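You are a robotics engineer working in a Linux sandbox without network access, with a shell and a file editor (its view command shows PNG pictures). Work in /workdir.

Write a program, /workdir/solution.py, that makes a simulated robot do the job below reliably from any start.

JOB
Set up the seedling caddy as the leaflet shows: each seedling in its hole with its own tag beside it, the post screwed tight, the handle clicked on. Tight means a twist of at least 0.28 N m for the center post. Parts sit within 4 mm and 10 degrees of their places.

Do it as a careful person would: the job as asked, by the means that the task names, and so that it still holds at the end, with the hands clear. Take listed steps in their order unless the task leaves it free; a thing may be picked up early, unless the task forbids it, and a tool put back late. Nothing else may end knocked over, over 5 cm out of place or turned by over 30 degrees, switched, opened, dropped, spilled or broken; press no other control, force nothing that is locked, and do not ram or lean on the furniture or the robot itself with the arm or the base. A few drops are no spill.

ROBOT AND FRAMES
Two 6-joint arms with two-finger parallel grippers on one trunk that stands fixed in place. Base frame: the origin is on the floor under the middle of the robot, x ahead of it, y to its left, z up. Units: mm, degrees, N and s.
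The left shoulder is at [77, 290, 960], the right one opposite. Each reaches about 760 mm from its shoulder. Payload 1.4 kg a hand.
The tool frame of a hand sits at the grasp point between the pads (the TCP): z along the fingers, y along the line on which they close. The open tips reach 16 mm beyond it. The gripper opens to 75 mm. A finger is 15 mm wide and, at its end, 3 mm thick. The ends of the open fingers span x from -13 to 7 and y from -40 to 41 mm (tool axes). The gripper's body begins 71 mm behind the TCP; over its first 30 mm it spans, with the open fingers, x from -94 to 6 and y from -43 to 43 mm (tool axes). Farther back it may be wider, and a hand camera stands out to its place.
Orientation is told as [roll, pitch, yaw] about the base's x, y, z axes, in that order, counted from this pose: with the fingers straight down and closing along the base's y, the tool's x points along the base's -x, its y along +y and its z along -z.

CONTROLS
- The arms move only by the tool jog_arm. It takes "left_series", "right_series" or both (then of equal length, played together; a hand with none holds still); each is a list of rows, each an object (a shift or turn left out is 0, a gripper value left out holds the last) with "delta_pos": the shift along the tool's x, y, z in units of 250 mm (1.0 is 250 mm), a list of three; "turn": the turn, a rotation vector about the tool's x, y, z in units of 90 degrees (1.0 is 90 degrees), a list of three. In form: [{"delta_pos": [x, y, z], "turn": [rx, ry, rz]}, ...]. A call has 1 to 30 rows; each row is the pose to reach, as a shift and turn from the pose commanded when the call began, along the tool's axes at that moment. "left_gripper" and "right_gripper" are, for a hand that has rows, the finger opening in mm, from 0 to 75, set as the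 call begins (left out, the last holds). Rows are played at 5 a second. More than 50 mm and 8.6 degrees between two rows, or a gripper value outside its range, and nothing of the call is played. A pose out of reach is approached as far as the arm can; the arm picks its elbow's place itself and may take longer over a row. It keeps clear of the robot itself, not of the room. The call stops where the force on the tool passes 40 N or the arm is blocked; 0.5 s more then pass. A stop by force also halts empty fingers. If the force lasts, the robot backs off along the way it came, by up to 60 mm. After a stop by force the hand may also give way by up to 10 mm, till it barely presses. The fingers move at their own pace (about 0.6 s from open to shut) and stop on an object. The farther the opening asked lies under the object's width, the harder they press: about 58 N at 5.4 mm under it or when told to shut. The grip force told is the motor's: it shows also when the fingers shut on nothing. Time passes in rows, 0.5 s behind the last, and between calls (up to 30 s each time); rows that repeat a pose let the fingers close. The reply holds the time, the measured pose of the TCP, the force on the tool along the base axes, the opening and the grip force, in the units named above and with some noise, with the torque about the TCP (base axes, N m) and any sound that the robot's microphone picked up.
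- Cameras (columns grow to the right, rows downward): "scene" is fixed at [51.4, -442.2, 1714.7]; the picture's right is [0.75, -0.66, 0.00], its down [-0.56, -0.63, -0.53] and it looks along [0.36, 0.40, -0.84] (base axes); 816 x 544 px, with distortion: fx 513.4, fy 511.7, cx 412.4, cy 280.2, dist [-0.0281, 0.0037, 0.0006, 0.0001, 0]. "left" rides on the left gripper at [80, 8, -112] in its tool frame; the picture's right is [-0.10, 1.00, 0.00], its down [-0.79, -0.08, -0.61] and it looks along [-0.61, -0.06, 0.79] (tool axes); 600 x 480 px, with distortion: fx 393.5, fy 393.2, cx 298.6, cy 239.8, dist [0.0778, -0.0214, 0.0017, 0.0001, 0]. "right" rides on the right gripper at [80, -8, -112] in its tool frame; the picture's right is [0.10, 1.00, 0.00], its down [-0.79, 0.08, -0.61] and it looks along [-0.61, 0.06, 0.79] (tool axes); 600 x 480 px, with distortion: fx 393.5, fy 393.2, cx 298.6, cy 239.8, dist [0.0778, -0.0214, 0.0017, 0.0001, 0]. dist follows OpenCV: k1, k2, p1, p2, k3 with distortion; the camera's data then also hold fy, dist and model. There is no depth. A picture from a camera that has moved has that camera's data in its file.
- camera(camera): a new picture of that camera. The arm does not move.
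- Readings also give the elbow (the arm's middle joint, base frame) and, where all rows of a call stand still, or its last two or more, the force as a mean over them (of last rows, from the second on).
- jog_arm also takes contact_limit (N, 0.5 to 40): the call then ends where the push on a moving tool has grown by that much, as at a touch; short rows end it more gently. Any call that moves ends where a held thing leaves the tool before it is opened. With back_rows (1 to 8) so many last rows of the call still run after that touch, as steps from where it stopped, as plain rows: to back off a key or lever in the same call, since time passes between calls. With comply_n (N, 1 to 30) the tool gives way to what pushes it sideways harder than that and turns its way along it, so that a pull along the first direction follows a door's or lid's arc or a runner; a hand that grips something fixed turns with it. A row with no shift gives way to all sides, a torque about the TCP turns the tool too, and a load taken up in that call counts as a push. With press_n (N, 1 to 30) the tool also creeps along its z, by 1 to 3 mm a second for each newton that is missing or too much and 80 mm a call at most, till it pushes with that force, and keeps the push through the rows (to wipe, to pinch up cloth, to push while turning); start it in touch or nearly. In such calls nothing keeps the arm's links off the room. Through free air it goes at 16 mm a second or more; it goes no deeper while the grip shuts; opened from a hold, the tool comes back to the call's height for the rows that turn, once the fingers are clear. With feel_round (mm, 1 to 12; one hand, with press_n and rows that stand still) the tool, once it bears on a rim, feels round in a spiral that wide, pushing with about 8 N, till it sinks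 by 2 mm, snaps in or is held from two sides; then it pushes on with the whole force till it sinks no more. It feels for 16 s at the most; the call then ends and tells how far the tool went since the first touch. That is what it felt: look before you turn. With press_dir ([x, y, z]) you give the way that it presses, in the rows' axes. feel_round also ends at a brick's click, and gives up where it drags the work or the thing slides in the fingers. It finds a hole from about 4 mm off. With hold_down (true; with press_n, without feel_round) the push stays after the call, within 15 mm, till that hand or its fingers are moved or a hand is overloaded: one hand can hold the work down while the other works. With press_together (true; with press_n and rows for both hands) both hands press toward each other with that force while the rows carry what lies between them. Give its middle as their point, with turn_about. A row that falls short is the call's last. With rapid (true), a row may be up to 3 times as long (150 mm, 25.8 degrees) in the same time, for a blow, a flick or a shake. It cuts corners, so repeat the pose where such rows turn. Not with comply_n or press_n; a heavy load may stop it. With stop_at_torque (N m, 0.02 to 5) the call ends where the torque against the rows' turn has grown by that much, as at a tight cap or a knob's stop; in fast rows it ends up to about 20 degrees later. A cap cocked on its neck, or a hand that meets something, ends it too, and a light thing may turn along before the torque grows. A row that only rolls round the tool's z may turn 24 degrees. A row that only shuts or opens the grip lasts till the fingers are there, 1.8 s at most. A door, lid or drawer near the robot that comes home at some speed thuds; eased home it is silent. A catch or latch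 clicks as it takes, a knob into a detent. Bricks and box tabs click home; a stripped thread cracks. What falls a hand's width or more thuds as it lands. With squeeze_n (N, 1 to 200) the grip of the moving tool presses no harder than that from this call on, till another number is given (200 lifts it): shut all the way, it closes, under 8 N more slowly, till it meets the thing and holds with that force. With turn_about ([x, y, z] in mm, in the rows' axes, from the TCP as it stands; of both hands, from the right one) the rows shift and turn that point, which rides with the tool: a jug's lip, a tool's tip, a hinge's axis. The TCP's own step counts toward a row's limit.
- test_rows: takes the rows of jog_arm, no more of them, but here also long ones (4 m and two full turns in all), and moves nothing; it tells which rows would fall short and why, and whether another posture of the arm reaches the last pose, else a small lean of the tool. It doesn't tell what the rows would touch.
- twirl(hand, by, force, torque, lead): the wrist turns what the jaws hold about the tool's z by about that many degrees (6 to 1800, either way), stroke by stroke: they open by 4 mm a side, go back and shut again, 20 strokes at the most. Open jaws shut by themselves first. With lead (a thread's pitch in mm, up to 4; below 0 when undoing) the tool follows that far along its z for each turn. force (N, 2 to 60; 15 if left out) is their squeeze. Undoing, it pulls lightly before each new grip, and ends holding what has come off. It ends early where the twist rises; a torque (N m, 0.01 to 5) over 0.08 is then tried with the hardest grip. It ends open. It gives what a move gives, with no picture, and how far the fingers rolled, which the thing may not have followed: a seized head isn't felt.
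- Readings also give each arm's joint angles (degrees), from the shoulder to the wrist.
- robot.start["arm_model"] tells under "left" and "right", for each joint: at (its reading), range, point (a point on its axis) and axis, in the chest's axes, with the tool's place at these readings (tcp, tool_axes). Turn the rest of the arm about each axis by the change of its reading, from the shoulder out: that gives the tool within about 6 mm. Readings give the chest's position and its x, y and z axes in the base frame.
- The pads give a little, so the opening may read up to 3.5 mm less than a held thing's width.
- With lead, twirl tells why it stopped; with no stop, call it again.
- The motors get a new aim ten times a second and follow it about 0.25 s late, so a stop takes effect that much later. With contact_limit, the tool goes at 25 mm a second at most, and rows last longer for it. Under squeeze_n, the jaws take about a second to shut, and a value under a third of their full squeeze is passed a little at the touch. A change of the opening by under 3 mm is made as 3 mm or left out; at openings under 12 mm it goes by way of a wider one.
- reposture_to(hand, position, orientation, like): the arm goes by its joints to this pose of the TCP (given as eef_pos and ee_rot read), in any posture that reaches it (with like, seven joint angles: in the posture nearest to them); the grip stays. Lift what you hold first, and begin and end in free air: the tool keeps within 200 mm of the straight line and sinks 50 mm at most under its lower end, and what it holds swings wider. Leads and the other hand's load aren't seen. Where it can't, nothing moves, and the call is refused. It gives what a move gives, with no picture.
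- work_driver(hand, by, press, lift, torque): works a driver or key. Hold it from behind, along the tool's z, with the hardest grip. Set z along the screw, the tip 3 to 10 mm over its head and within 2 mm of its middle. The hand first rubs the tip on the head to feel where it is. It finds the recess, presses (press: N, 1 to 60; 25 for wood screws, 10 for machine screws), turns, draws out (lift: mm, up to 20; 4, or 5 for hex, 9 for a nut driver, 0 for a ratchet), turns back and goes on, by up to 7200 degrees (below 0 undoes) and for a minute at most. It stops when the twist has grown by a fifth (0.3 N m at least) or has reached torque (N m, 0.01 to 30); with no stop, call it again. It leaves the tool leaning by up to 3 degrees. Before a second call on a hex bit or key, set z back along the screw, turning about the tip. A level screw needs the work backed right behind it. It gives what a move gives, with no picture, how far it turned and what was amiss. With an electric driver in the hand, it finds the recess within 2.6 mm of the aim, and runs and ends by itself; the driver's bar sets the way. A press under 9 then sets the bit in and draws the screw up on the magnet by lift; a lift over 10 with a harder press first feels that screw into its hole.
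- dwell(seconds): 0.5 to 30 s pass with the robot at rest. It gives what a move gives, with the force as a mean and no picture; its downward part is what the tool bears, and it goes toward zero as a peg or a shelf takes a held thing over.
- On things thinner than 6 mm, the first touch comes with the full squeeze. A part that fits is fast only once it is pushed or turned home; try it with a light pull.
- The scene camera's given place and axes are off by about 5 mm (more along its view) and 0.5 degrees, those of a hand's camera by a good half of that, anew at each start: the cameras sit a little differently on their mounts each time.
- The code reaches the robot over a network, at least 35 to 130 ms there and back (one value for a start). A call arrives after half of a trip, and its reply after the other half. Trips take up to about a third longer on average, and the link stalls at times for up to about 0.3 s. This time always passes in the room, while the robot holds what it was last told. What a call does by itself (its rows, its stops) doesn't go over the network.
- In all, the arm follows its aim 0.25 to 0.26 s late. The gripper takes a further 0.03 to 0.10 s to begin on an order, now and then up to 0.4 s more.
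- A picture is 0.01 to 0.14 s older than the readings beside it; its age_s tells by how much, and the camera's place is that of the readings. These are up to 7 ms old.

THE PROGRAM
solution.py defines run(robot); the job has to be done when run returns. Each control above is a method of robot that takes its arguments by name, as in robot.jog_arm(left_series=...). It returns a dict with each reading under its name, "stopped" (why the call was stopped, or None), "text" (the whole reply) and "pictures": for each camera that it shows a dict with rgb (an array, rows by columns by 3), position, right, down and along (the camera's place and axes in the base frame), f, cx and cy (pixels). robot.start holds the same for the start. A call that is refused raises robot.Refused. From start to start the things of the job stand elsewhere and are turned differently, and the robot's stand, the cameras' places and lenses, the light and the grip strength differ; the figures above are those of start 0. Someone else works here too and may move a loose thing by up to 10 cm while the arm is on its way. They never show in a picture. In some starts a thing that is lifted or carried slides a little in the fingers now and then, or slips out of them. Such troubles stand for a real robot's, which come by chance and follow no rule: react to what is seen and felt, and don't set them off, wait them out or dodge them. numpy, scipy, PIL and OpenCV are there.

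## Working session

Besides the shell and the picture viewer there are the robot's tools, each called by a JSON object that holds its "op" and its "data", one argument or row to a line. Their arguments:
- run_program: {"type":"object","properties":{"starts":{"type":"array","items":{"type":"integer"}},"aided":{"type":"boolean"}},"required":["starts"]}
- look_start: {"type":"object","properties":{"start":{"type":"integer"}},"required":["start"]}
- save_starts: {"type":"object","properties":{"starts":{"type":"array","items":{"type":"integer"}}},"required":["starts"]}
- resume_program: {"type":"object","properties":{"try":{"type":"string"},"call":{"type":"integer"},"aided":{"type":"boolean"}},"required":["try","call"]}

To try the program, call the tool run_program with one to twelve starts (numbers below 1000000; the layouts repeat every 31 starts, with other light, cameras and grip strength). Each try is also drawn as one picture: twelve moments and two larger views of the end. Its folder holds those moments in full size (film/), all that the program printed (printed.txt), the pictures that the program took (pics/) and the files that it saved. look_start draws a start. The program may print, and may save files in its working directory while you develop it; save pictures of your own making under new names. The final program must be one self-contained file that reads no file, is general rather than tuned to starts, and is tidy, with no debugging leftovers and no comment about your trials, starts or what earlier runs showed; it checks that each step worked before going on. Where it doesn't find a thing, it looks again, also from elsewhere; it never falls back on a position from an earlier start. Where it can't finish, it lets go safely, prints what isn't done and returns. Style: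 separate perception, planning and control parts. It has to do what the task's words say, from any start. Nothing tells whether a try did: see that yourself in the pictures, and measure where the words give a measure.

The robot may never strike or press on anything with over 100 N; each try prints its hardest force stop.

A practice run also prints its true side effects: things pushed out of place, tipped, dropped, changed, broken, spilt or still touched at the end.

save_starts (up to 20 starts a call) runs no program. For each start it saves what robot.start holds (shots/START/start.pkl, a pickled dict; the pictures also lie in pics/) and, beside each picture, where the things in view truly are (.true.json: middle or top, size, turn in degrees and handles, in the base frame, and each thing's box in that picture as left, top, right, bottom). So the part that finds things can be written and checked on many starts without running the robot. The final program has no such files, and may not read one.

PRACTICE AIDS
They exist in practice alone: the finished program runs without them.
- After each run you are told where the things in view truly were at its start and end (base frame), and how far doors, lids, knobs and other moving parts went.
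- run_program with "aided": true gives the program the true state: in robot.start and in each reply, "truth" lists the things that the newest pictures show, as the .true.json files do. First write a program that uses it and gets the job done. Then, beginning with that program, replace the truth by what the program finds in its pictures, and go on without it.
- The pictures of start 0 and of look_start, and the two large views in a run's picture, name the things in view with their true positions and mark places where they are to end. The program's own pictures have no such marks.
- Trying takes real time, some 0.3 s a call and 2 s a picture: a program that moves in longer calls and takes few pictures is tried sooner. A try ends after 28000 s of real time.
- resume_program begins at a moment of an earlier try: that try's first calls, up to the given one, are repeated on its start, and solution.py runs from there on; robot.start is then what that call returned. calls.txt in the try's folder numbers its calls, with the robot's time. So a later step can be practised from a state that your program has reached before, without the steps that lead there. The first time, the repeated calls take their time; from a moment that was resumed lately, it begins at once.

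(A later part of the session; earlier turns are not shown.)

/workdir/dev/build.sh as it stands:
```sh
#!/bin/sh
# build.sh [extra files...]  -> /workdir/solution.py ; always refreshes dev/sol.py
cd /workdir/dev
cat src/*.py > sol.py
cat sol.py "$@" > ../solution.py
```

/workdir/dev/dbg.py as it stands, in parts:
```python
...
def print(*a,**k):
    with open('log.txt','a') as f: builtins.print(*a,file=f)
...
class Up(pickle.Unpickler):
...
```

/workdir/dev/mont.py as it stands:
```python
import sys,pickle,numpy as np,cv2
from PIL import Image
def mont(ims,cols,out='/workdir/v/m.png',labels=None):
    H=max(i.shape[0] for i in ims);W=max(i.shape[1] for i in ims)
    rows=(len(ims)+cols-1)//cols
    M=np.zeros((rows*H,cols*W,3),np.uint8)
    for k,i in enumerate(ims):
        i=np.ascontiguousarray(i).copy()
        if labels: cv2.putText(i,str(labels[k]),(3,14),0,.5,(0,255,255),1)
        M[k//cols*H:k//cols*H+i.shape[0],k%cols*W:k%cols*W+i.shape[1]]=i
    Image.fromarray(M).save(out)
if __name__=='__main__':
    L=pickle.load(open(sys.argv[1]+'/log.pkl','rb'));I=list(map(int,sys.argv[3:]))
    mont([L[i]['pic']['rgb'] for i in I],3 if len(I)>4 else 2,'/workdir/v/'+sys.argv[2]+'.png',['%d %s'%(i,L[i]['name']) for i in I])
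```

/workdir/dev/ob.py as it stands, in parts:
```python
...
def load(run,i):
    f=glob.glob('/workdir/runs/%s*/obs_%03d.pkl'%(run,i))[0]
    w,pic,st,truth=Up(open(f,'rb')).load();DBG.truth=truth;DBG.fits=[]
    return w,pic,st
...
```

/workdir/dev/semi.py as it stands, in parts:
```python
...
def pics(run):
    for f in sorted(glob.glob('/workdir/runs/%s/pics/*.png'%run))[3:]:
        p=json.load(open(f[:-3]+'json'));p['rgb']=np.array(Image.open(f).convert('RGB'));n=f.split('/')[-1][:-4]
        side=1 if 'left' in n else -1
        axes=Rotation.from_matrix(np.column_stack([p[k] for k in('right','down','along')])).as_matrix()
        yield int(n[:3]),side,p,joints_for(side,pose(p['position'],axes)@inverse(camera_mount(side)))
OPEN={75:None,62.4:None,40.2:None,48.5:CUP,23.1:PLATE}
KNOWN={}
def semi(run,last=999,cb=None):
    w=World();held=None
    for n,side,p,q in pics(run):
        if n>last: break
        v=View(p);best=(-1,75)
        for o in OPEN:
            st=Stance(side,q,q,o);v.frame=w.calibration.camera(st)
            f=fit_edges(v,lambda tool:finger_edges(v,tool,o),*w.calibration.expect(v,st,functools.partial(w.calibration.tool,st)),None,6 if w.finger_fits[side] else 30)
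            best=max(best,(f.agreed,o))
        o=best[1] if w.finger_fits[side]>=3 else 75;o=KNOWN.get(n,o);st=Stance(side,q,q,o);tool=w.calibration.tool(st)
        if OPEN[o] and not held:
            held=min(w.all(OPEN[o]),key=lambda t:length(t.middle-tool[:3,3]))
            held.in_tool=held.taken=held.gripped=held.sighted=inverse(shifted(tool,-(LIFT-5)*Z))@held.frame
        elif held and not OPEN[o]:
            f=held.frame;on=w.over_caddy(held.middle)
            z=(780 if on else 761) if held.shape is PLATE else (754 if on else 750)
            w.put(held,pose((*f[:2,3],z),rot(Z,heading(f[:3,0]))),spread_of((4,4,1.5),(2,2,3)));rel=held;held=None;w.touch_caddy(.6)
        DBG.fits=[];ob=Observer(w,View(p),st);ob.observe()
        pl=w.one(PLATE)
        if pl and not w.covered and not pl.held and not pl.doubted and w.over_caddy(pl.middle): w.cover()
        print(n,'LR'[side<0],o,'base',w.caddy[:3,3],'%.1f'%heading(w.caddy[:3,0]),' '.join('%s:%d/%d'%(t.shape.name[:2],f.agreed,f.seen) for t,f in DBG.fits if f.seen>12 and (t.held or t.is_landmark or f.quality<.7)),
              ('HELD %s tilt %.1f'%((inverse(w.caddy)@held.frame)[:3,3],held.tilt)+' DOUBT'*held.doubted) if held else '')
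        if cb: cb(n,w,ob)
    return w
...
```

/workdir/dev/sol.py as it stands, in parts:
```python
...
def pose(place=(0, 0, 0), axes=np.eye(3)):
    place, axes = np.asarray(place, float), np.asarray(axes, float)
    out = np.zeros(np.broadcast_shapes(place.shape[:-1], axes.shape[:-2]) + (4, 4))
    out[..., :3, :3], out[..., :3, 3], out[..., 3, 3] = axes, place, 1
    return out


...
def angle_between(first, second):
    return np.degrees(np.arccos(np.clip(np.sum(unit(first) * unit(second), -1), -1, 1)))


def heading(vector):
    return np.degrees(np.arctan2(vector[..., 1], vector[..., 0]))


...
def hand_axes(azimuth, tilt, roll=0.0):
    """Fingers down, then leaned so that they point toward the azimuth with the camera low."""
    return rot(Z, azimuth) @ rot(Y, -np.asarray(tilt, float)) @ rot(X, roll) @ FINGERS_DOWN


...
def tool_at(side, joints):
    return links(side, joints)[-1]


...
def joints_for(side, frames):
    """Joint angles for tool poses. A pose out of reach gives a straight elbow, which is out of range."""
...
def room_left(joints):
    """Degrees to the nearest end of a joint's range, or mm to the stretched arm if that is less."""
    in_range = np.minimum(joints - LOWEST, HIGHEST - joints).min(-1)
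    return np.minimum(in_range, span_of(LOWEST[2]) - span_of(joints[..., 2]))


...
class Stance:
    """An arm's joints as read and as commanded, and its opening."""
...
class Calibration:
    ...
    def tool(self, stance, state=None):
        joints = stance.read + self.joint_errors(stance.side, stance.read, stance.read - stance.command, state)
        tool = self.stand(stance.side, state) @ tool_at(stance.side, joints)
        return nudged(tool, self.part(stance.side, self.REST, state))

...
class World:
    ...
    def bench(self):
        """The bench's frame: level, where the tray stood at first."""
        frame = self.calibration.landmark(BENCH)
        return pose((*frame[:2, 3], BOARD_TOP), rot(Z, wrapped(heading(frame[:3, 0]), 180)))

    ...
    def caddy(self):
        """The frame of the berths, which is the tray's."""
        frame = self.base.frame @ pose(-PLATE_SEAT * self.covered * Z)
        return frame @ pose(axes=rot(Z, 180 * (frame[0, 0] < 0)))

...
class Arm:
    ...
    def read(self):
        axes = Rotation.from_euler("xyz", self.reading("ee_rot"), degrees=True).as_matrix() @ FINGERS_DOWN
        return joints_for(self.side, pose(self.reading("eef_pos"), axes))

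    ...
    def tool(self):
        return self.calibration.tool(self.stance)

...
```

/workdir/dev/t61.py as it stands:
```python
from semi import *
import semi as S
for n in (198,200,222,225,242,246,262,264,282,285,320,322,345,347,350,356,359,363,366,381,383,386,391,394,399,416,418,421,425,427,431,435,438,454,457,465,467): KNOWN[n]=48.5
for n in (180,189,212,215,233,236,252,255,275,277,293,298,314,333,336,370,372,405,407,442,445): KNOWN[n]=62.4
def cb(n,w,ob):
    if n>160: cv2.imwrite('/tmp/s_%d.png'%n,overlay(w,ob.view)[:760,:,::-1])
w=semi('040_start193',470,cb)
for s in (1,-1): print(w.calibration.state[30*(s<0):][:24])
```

```bash
cd /workdir/dev; ./build.sh; cat > t63.py <<'EOF'
from semi import *
w,_,_=load('041_start193',50);c=w.calibration
for n,side,p,q in pics('040_start193'):
    if n>185:
        T=c.tool(Stance(side,q,q,50));a=T[:3,2]
        print(n,'LR'[side<0],T[:3,3].round(1),'tilt %.0f az %.0f roll %.1f'%(angle_between(a,-Z),heading(a),np.degrees(np.arcsin(T[2,1]))),'room %.0f'%room_left(q))
print(w.bench[:3,3],w.caddy[:3,3])
EOF
python3 t63.py | sed -n '1,8p;18,62p;$p'
```

```text
189 R [ 661.4 -346.9  841. ] tilt 50 az 38 roll 0.5 room 34
198 R [ 677.1 -333.8  826.9] tilt 50 az 39 roll 0.7 room 28
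200 R [550.6  61.2 845.6] tilt 50 az 16 roll 1.0 room 47
212 R [518.4  52.2 833.7] tilt 52 az 16 roll 2.2 room 62
215 R [ 553.1 -318.1  842.4] tilt 29 az 75 roll -0.6 room 26
222 R [ 555.8 -293.6  831. ] tilt 30 az 76 roll 0.2 room 28
225 R [556.  -16.2 846.9] tilt 31 az 15 roll -0.0 room 28
233 R [532.9 -24.3 842.6] tilt 30 az 15 roll -0.2 room 42
282 R [ 658.3 -209.4  828.5] tilt 34 az 12 roll -0.2 room 20
285 R [468.5  61.9 852.4] tilt 35 az 45 roll 0.3 room 51
293 R [450.3  43.1 844.9] tilt 37 az 39 roll -4.2 room 64
298 L [482.1 152.5 833.2] tilt 10 az -28 roll 0.1 room 37
310 L [395.6 226.4 949.5] tilt 16 az -44 roll 0.3 room 31
314 L [494.8 167.1 851.8] tilt 20 az -100 roll 0.9 room 25
320 L [488.7 149.3 835.5] tilt 20 az -103 roll -0.2 room 28
322 L [469.1 -17.5 849.3] tilt 20 az -31 roll 0.0 room 31
333 L [457.2  -9.9 851.5] tilt 19 az -30 roll 0.7 room 37
336 R [ 583.3 -378.5  839.4] tilt 24 az 14 roll -1.0 room 37
345 R [ 601.8 -371.1  828.4] tilt 24 az 16 roll -0.2 room 29
347 R [ 538.4 -316.1  805.1] tilt 25 az -90 roll 0.1 room 25
350 R [ 540.8 -317.3  788.2] tilt 25 az -90 roll -0.0 room 25
356 R [ 533.4 -324.9  805.4] tilt 23 az 61 roll 0.1 room 43
359 R [ 539.  -330.1  788.5] tilt 24 az 59 roll -0.9 room 46
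363 R [ 533.1 -199.5  800.1] tilt 24 az 1 roll -0.1 room 62
366 R [ 538.2 -201.   787.5] tilt 26 az 0 roll -0.2 room 63
370 R [ 518.  -205.3  827.7] tilt 26 az -0 roll -0.6 room 62
372 R [ 538.8 -212.3  840.9] tilt 9 az 60 roll 0.0 room 23
381 R [ 542.6 -206.5  827.7] tilt 9 az 64 roll 0.6 room 23
383 R [ 528.7 -199.7  803.9] tilt 9 az -9 roll -1.7 room 33
386 R [ 531.5 -202.7  790.4] tilt 7 az -6 roll -0.9 room 31
391 R [ 540.4 -204.6  805.2] tilt 8 az 88 roll -0.2 room 25
394 R [ 538.9 -206.9  790. ] tilt 8 az 90 roll 0.1 room 28
399 R [ 532.4 -196.   799.9] tilt 8 az -61 roll -0.2 room 27
405 R [ 528.  -195.8  831.7] tilt 8 az -96 roll -4.9 room 12
407 R [ 534.5 -202.8  842.6] tilt 1 az -101 roll -0.1 room 20
416 R [ 532.1 -203.2  826.6] tilt 1 az -155 roll -1.3 room 20
418 R [ 535.7 -204.1  805.4] tilt 2 az -140 roll -1.7 room 20
421 R [ 534.9 -205.1  787.4] tilt 2 az -140 roll -1.7 room 21
425 R [ 541.7 -317.   809.4] tilt 5 az -7 roll -3.0 room 26
427 R [ 541.5 -317.2  809. ] tilt 5 az -7 roll -3.0 room 26
431 R [ 542.3 -319.4  786.7] tilt 5 az -5 roll -2.8 room 29
435 R [ 535.7 -319.5  804.8] tilt 4 az 66 roll -1.7 room 30
438 R [ 535.9 -320.6  784.9] tilt 4 az 67 roll -1.6 room 30
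442 R [ 532.1 -328.2  829.1] tilt 3 az 83 roll -0.5 room 25
445 R [ 535.1 -326.9  847.9] tilt 6 az -31 roll -0.1 room 20
454 R [ 534.6 -329.   828.6] tilt 5 az -40 roll -0.8 room 21
457 R [ 468.4 -105.5  832.6] tilt 5 az 118 roll -0.0 room 27
465 R [471.2 -90.3 798.3] tilt 7 az 106 roll -1.8 room 29
467 R [471.8 -90.7 798.7] tilt 7 az 105 roll -1.9 room 29
473 R [ 472.8 -100.9  838.4] tilt 5 az -64 roll -0.5 room 24
481 R [ 475.4 -108.   796. ] tilt 6 az -66 roll -0.7 room 32
485 R [ 473.6 -103.1  838.7] tilt 5 az 18 roll -1.0 room 25
493 R [482.9 -98.3 796. ] tilt 8 az 24 roll -0.7 room 35
[565.71 -16.74 750.  ] [518.64 -19.18 749.99]
```

```bash
cd /workdir/dev; sed -i 's/KNOWN\[n\]=48.5/KNOWN[n]=44.2/' t61.py; sed -i 's/48.5:CUP/48.5:CUP,44.2:CUP/; s/for o in OPEN:/for o in [k for k in OPEN if k!=44.2]:/' semi.py; python3 t61.py | grep HELD | tail -n +10 | cut -c1-170 | sed 's/base.*\] -\?0\.[0-9]//' | head -32; cat t54.py | head -50
```

```text
146 L 23.1  pl:107/123 HELD [-1.82  2.49 80.65] tilt 0.9
198 R 44.2  se:94/138 se:85/140 se:25/56 se:29/71 HELD [ 172.49 -313.71   29.43] tilt 0.2 DOUBT
200 R 44.2  pl:85/101 se:46/100 se:42/104 HELD [41.46 77.08 48.84] tilt 0.6 DOUBT
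222 R 44.2  pl:99/120 po:13/31 po:18/32 se:54/133 se:74/138 HELD [  46.05 -272.7    29.44] tilt 0.4 DOUBT
225 R 44.2  pl:128/135 se:55/145 se:97/140 HELD [42.53  2.41 51.18] tilt 0.9
242 R 44.2  se:54/81 se:54/80 HELD [ 107.   -457.86   34.36] tilt 84.2
246 R 44.2  pl:44/44 se:47/86 se:57/83 HELD [-61.49 191.53  32.36] tilt 76.3
262 R 44.2  pl:114/136 po:6/19 se:102/131 se:99/132 HELD [  41.24 -186.32   31.98] tilt 1.2
264 R 44.2  pl:113/127 se:74/129 se:72/130 HELD [ 41.48 -79.9   47.98] tilt 0.9
282 R 44.2  se:85/146 se:86/146 HELD [ 149.48 -189.28   29.83] tilt 0.3
285 R 44.2  pl:95/110 po:16/32 po:17/32 se:99/146 se:92/146 se:22/152 se:35/154 HELD [-48.73  84.16  51.36] tilt 4.6
320 L 44.2  pl:97/111 se:80/110 se:83/111 HELD [-29.58 169.97  35.82] tilt 1.6
322 L 44.2  pl:158/165 se:48/113 se:68/121 HELD [-48.28   1.08  49.81] tilt 1.0 DOUBT
345 R 44.2  se:59/135 se:73/143 HELD [  97.26 -346.05   29.39] tilt 0.5 DOUBT
347 R 44.2  se:45/137 se:50/124 HELD [  30.09 -303.05    6.63] tilt 1.4 DOUBT
350 R 44.2  se:43/106 se:53/120 HELD [  32.61 -304.45  -10.24] tilt 1.7 DOUBT
356 R 44.2  pl:96/111 se:47/132 se:57/150 HELD [  22.51 -298.63    6.66] tilt 0.5 DOUBT
359 R 44.2  pl:38/42 se:35/110 se:60/115 HELD [  29.53 -303.57  -10.37] tilt 1.2 DOUBT
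363 R 44.2  pl:41/55 se:43/139 se:45/121 HELD [  26.71 -176.92    1.56] tilt 0.6 DOUBT
366 R 44.2  pl:43/49 se:35/107 se:42/98 HELD [  33.5  -179.01  -10.95] tilt 2.0 DOUBT
381 R 44.2  pl:117/119 se:48/113 se:61/110 HELD [  33.44 -183.03   29.1 ] tilt 0.2 DOUBT
383 R 44.2  pl:60/62 se:77/129 se:78/129 HELD [  21.92 -183.83    5.31] tilt 2.5 DOUBT
386 R 44.2  pl:9/48 se:75/102 se:77/102 HELD [  22.8  -184.54   -7.95] tilt 5.9
391 R 44.2  pl:13/18 se:65/119 se:72/112 HELD [  26.95 -181.35    6.99] tilt 5.3
394 R 44.2  pl:13/14 se:66/100 se:61/100 HELD [  24.74 -182.99   -8.32] tilt 6.1
399 R 44.2  pl:30/32 se:40/130 se:62/126 HELD [  22.38 -180.51    0.98] tilt 5.9 DOUBT
416 R 44.2  pl:19/19 se:70/102 se:72/102 HELD [  18.54 -181.21   32.07] tilt 0.7
418 R 44.2  pl:20/20 se:72/102 se:74/102 HELD [  21.96 -183.08   10.81] tilt 1.0
421 R 44.2  pl:22/22 se:52/90 se:54/91 HELD [  21.34 -183.79   -7.25] tilt 0.9
425 R 44.2  se:48/115 se:60/114 HELD [  29.02 -300.46   14.71] tilt 3.4 DOUBT
427 R 44.2  se:52/114 se:60/117 HELD [  28.76 -300.7    14.33] tilt 3.4 DOUBT
431 R 44.2  se:43/94 se:59/95 HELD [  26.33 -303.38   -9.52] tilt 5.9
from ob import *
import builtins,collections
C=Up(open('/tmp/heldcache.pkl','rb')).load();R=collections.defaultdict(list)
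for run,k,w,st,pic,fr,board,T in C:
    v=View(pic);v.frame=fr;o=Observer(w,v,st);v.hide_fingers(o.calibration.tool(st),st.opening);t=[t for t in w.things if t.held][0]
    f=o.measure(t)
    if f.seen<20: continue
    oo=np.array([board[0]+20,board[1],750]);m=carry(inverse(w.bench)@f.frame,t.shape.centre);c=[x for x in T if t.shape.name in x['name']]
    e=min((m-(x['centre']-oo) for x in c),key=length) if c else np.full(3,np.nan)
    R[t.shape.name,'aside' if w.bystander else 'own'].append((f.quality,*e))
for k,r in sorted(R.items()):
    r=np.array(r);ok=length(r[:,1:])<6
    builtins.print(k,len(r),'q pct',np.percentile(r[ok,0],[0,5,20,50]),'err mean',r[ok,1:].mean(0),'sd',r[ok,1:].std(0))
```

```bash
cd /workdir/dev; cat > t64.py <<'EOF'
from ob import *
import re
for r in sorted(glob.glob('/workdir/runs/039_*')+glob.glob('/workdir/runs/041_*')):
    out=[]
    for s in (4,6,8,9,12):
        try: c,j,_=Up(open(r+'/mark_s%d.pkl'%s,'rb')).load()
        except Exception as e: continue
        a=j.arms[-1];q=joints_for(-1,pose((540,-250,800),hand_axes(0,20)))
        out.append((tool_at(-1,q+a.droop)-tool_at(-1,q))[2,3])
    print(r[-12:],np.round(out,1),j.arms[-1].droop)
# hover heights
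for r in sorted(glob.glob('/workdir/runs/03[789]_*')+glob.glob('/workdir/runs/041_*')):
    L=open(r+'/log.txt').read().split('\n');pic=0;st=0;out=[]
    for l in L:
        m=re.match(r' pic (\d+)',l)
        if l.startswith('PLAN'): plan=l
        if l.startswith('   held') and 'seedling' in l: st=1
        elif m and st:
            st=0;w,p,s=load(r.split('/')[-1],int(m[1]));t=[t for t in w.things if t.held]
            if t:
                z=(w.calibration.tool(s)@t[0].in_tool)[2,3]-750;g=float(re.findall(r'\[.*?(\S+)\s*\]',plan)[-1])
                out.append('%.0f%s'%(z-g-20-(26 if abs(g-4)<.1 else 0),'s' if 'STOP' in plan else ''))
    print(r[-12:],' '.join(out))
EOF
python3 t64.py
```

```text
039_start156 [3.3 2.4 3.  3.1 2.3] [ 0.04 -0.37  0.13  0.1  -0.03  0.08]
039_start157 [4.2 3.  4.  4.  1.2] [ 0.06 -0.03 -0.21  0.04  0.02  0.09]
039_start159 [2.8 1.9 2.1 2.1 1.2] [-0.01 -0.03 -0.25  0.28 -0.09  0.02]
039_start162 [4.1 3.3 3.1 3.  1.7] [ 0.12 -0.06 -0.3   0.38 -0.01  0.21]
039_start164 [2.2 1.6 2.8 3.2 2.4] [ 0.04 -0.26 -0.1   0.24  0.1   0.13]
039_start165 [4.6 2.3 2.3 2.2 1.2] [ 0.06 -0.18  0.05  0.02  0.02  0.09]
039_start167 [3.6 3.6 3.  2.8 1.8] [ 0.09 -0.19 -0.08  0.16  0.15  0.1 ]
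039_start169 [2.8 2.8 2.8 2.6 1.9] [ 0.05 -0.15 -0.18  0.18  0.02  0.15]
039_start172 [1.8 1.8 2.7 2.4 0.2] [ 0.04 -0.16  0.23  0.01  0.06  0.04]
039_start176 [] [ 0.04 -0.16  0.23  0.01  0.06  0.04]
039_start179 [3.5 0.6 2.2 1.4 0.8] [ 0.09 -0.   -0.2   0.23  0.01  0.17]
039_start183 [1.6 0.9 0.7 0.7 1.7] [ 0.06 -0.37  0.3  -0.17 -0.02  0.18]
041_start193 [4.  0.6 2.6 2.8 1.2] [ 0.08  0.01 -0.3   0.24  0.07  0.09]
041_start215 [2.8 2.6 2.6 3.8 2.5] [ 0.1  -0.33  0.03 -0.04  0.07  0.16]
037_start124 -2 -3 -1 -4 -4 -0
037_start127 -7 2 1 -6 1 2
037_start129 4s -0 0 3s -7 1 -3 2
037_start130 3 -1 -4 1 1 0
037_start132 3 -2 -3 -1 -0 1
037_start137 -3 2 1 0 -1 1
037_start140 1 -3 -1 0 1 2
037_start142 -2 3 2 1 -0 -1
037_start146 -2 1 -3 -0 2 -1
037_start148 -3s 4s 3 -1 3s 1 2 2
037_start150 0 -3 0 -1 1 0
037_start154 -1 -3 -1 4 2 -1Traceback (most recent call last):
  File "/workdir/dev/t64.py", line 13, in <module>
    L=open(r+'/log.txt').read().split('\n');pic=0;st=0;out=[]
      ~~~~^^^^^^^^^^^^^^
FileNotFoundError: [Errno 2] No such file or directory: '/workdir/runs/038_start154/log.txt'
```

```bash
cd /workdir; ls; ls dev | head -100; ls runs | tail -30; wc -l dev/src/*; ls runs/040_start197 runs/040_start197/pics | tail -20
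```

```text
__pycache__
dev
pics
runs
shots
solution.py
start0
tab.py
tab2.py
v
ba.pkl
ba.py
ba2.pkl
ba2.py
ba3.py
ba4.py
base.py
body.py
body2.py
build.sh
cal.pkl
cams.pkl
crop.py
dbg.py
e1.py
e2.py
e3.py
e4.py
e5.py
e6.py
e7.py
ed.py
ex1.py
ex2.py
ex3.py
ex4.py
ex5.py
ex6.py
fitlib.py
geo1.py
geo2.py
geo3.py
geo4.py
geo5.py
geo6.py
geo7.py
geo8.py
kin0.py
layouts.pkl
leaf.py
lg.sh
mock.py
mont.py
ob.py
ov.py
p1.py
p2.py
p3.py
p4.py
p5.py
p6.py
p7.py
p8.py
p9.py
plateT.pkl
pm.py
res.sh
scan.pkl
semi.py
sol.py
src
src_v1
src_v2
src_v3
src_v4
src_v5
src_v6
src_v7
src_v8
stroke.py
t.py
t1.py
t10.py
t11.py
t12.py
t13.py
t14.py
t15.py
t16.py
t17.py
t18.py
t19.py
t2.py
t20.py
t21.py
t22.py
t23.py
t24.py
t25.py
t26.py
t27.py
t28.py
t29.py
t3.py
t30.py
t31.py
t32.py
t33.py
t34.py
t35.py
038_start154
039_start156
039_start157
039_start159
039_start162
039_start164
039_start165
039_start167
039_start169
039_start172
039_start176
039_start179
039_start183
040_start186
040_start193
040_start197
040_start198
040_start201
040_start205
040_start206
040_start207
040_start209
040_start211
040_start213
040_start215
041_start193
041_start215
042_start193
043_start193
044_start193
   100 dev/src/10_basics.py
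   325 dev/src/20_shapes.py
    79 dev/src/30_kinematics.py
   366 dev/src/40_perception.py
   115 dev/src/45_calibration.py
   372 dev/src/47_world.py
   406 dev/src/50_planning.py
   576 dev/src/60_control.py
   196 dev/src/70_job.py
  2535 total
660_left.json
660_left.png
663_left.json
663_left.png
665_left.json
665_left.png
668_left.json
668_left.png
673_left.json
673_left.png
675_left.json
675_left.png
678_right.json
678_right.png
680_right.json
680_right.png
686_left.json
686_left.png
687_right.json
687_right.png
```

```bash
cd /workdir; ls runs/040_start197 runs/040_start197/film; ls runs/040_start213/pics | tail -12; cat runs/040_start197/printed.txt | tail -20; cat runs/040_start213/printed.txt | tail; cat dev/pm.py
```

```text
runs/040_start197:
calls.txt
film
film.png
pics
printed.txt
solution.py

runs/040_start197/film:
00_0s.png
01_43s.png
02_93s.png
03_142s.png
04_205s.png
05_326s.png
06_452s.png
07_704s.png
08_824s.png
09_968s.png
10_1196s.png
11_1377s.png
681_right.json
681_right.png
685_left.json
685_left.png
696_left.json
696_left.png
700_left.json
700_left.png
702_left.json
702_left.png
704_left.json
704_left.png
Trouble: the mustard seedling is not where it was
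The caddy is set up.
Trouble: the post is not where it was
The caddy is set up.
import sys,glob,numpy as np,cv2
from PIL import Image
from mont import mont
run=sys.argv[1];ims=[];L=[]
for n in sys.argv[2:]:
    f=[f for f in glob.glob('/workdir/runs/%s/pics/%03d_*.png'%(run,int(n)))][0]
    im=np.array(Image.open(f).convert('RGB'))[:380];L.append(f.split('/')[-1][:-4])
    ims.append(im if len(sys.argv)<=8 else cv2.resize(im,None,fx=.75,fy=.75,interpolation=cv2.INTER_AREA))
mont(ims,2 if len(ims)<=6 else 3,labels=L)
```

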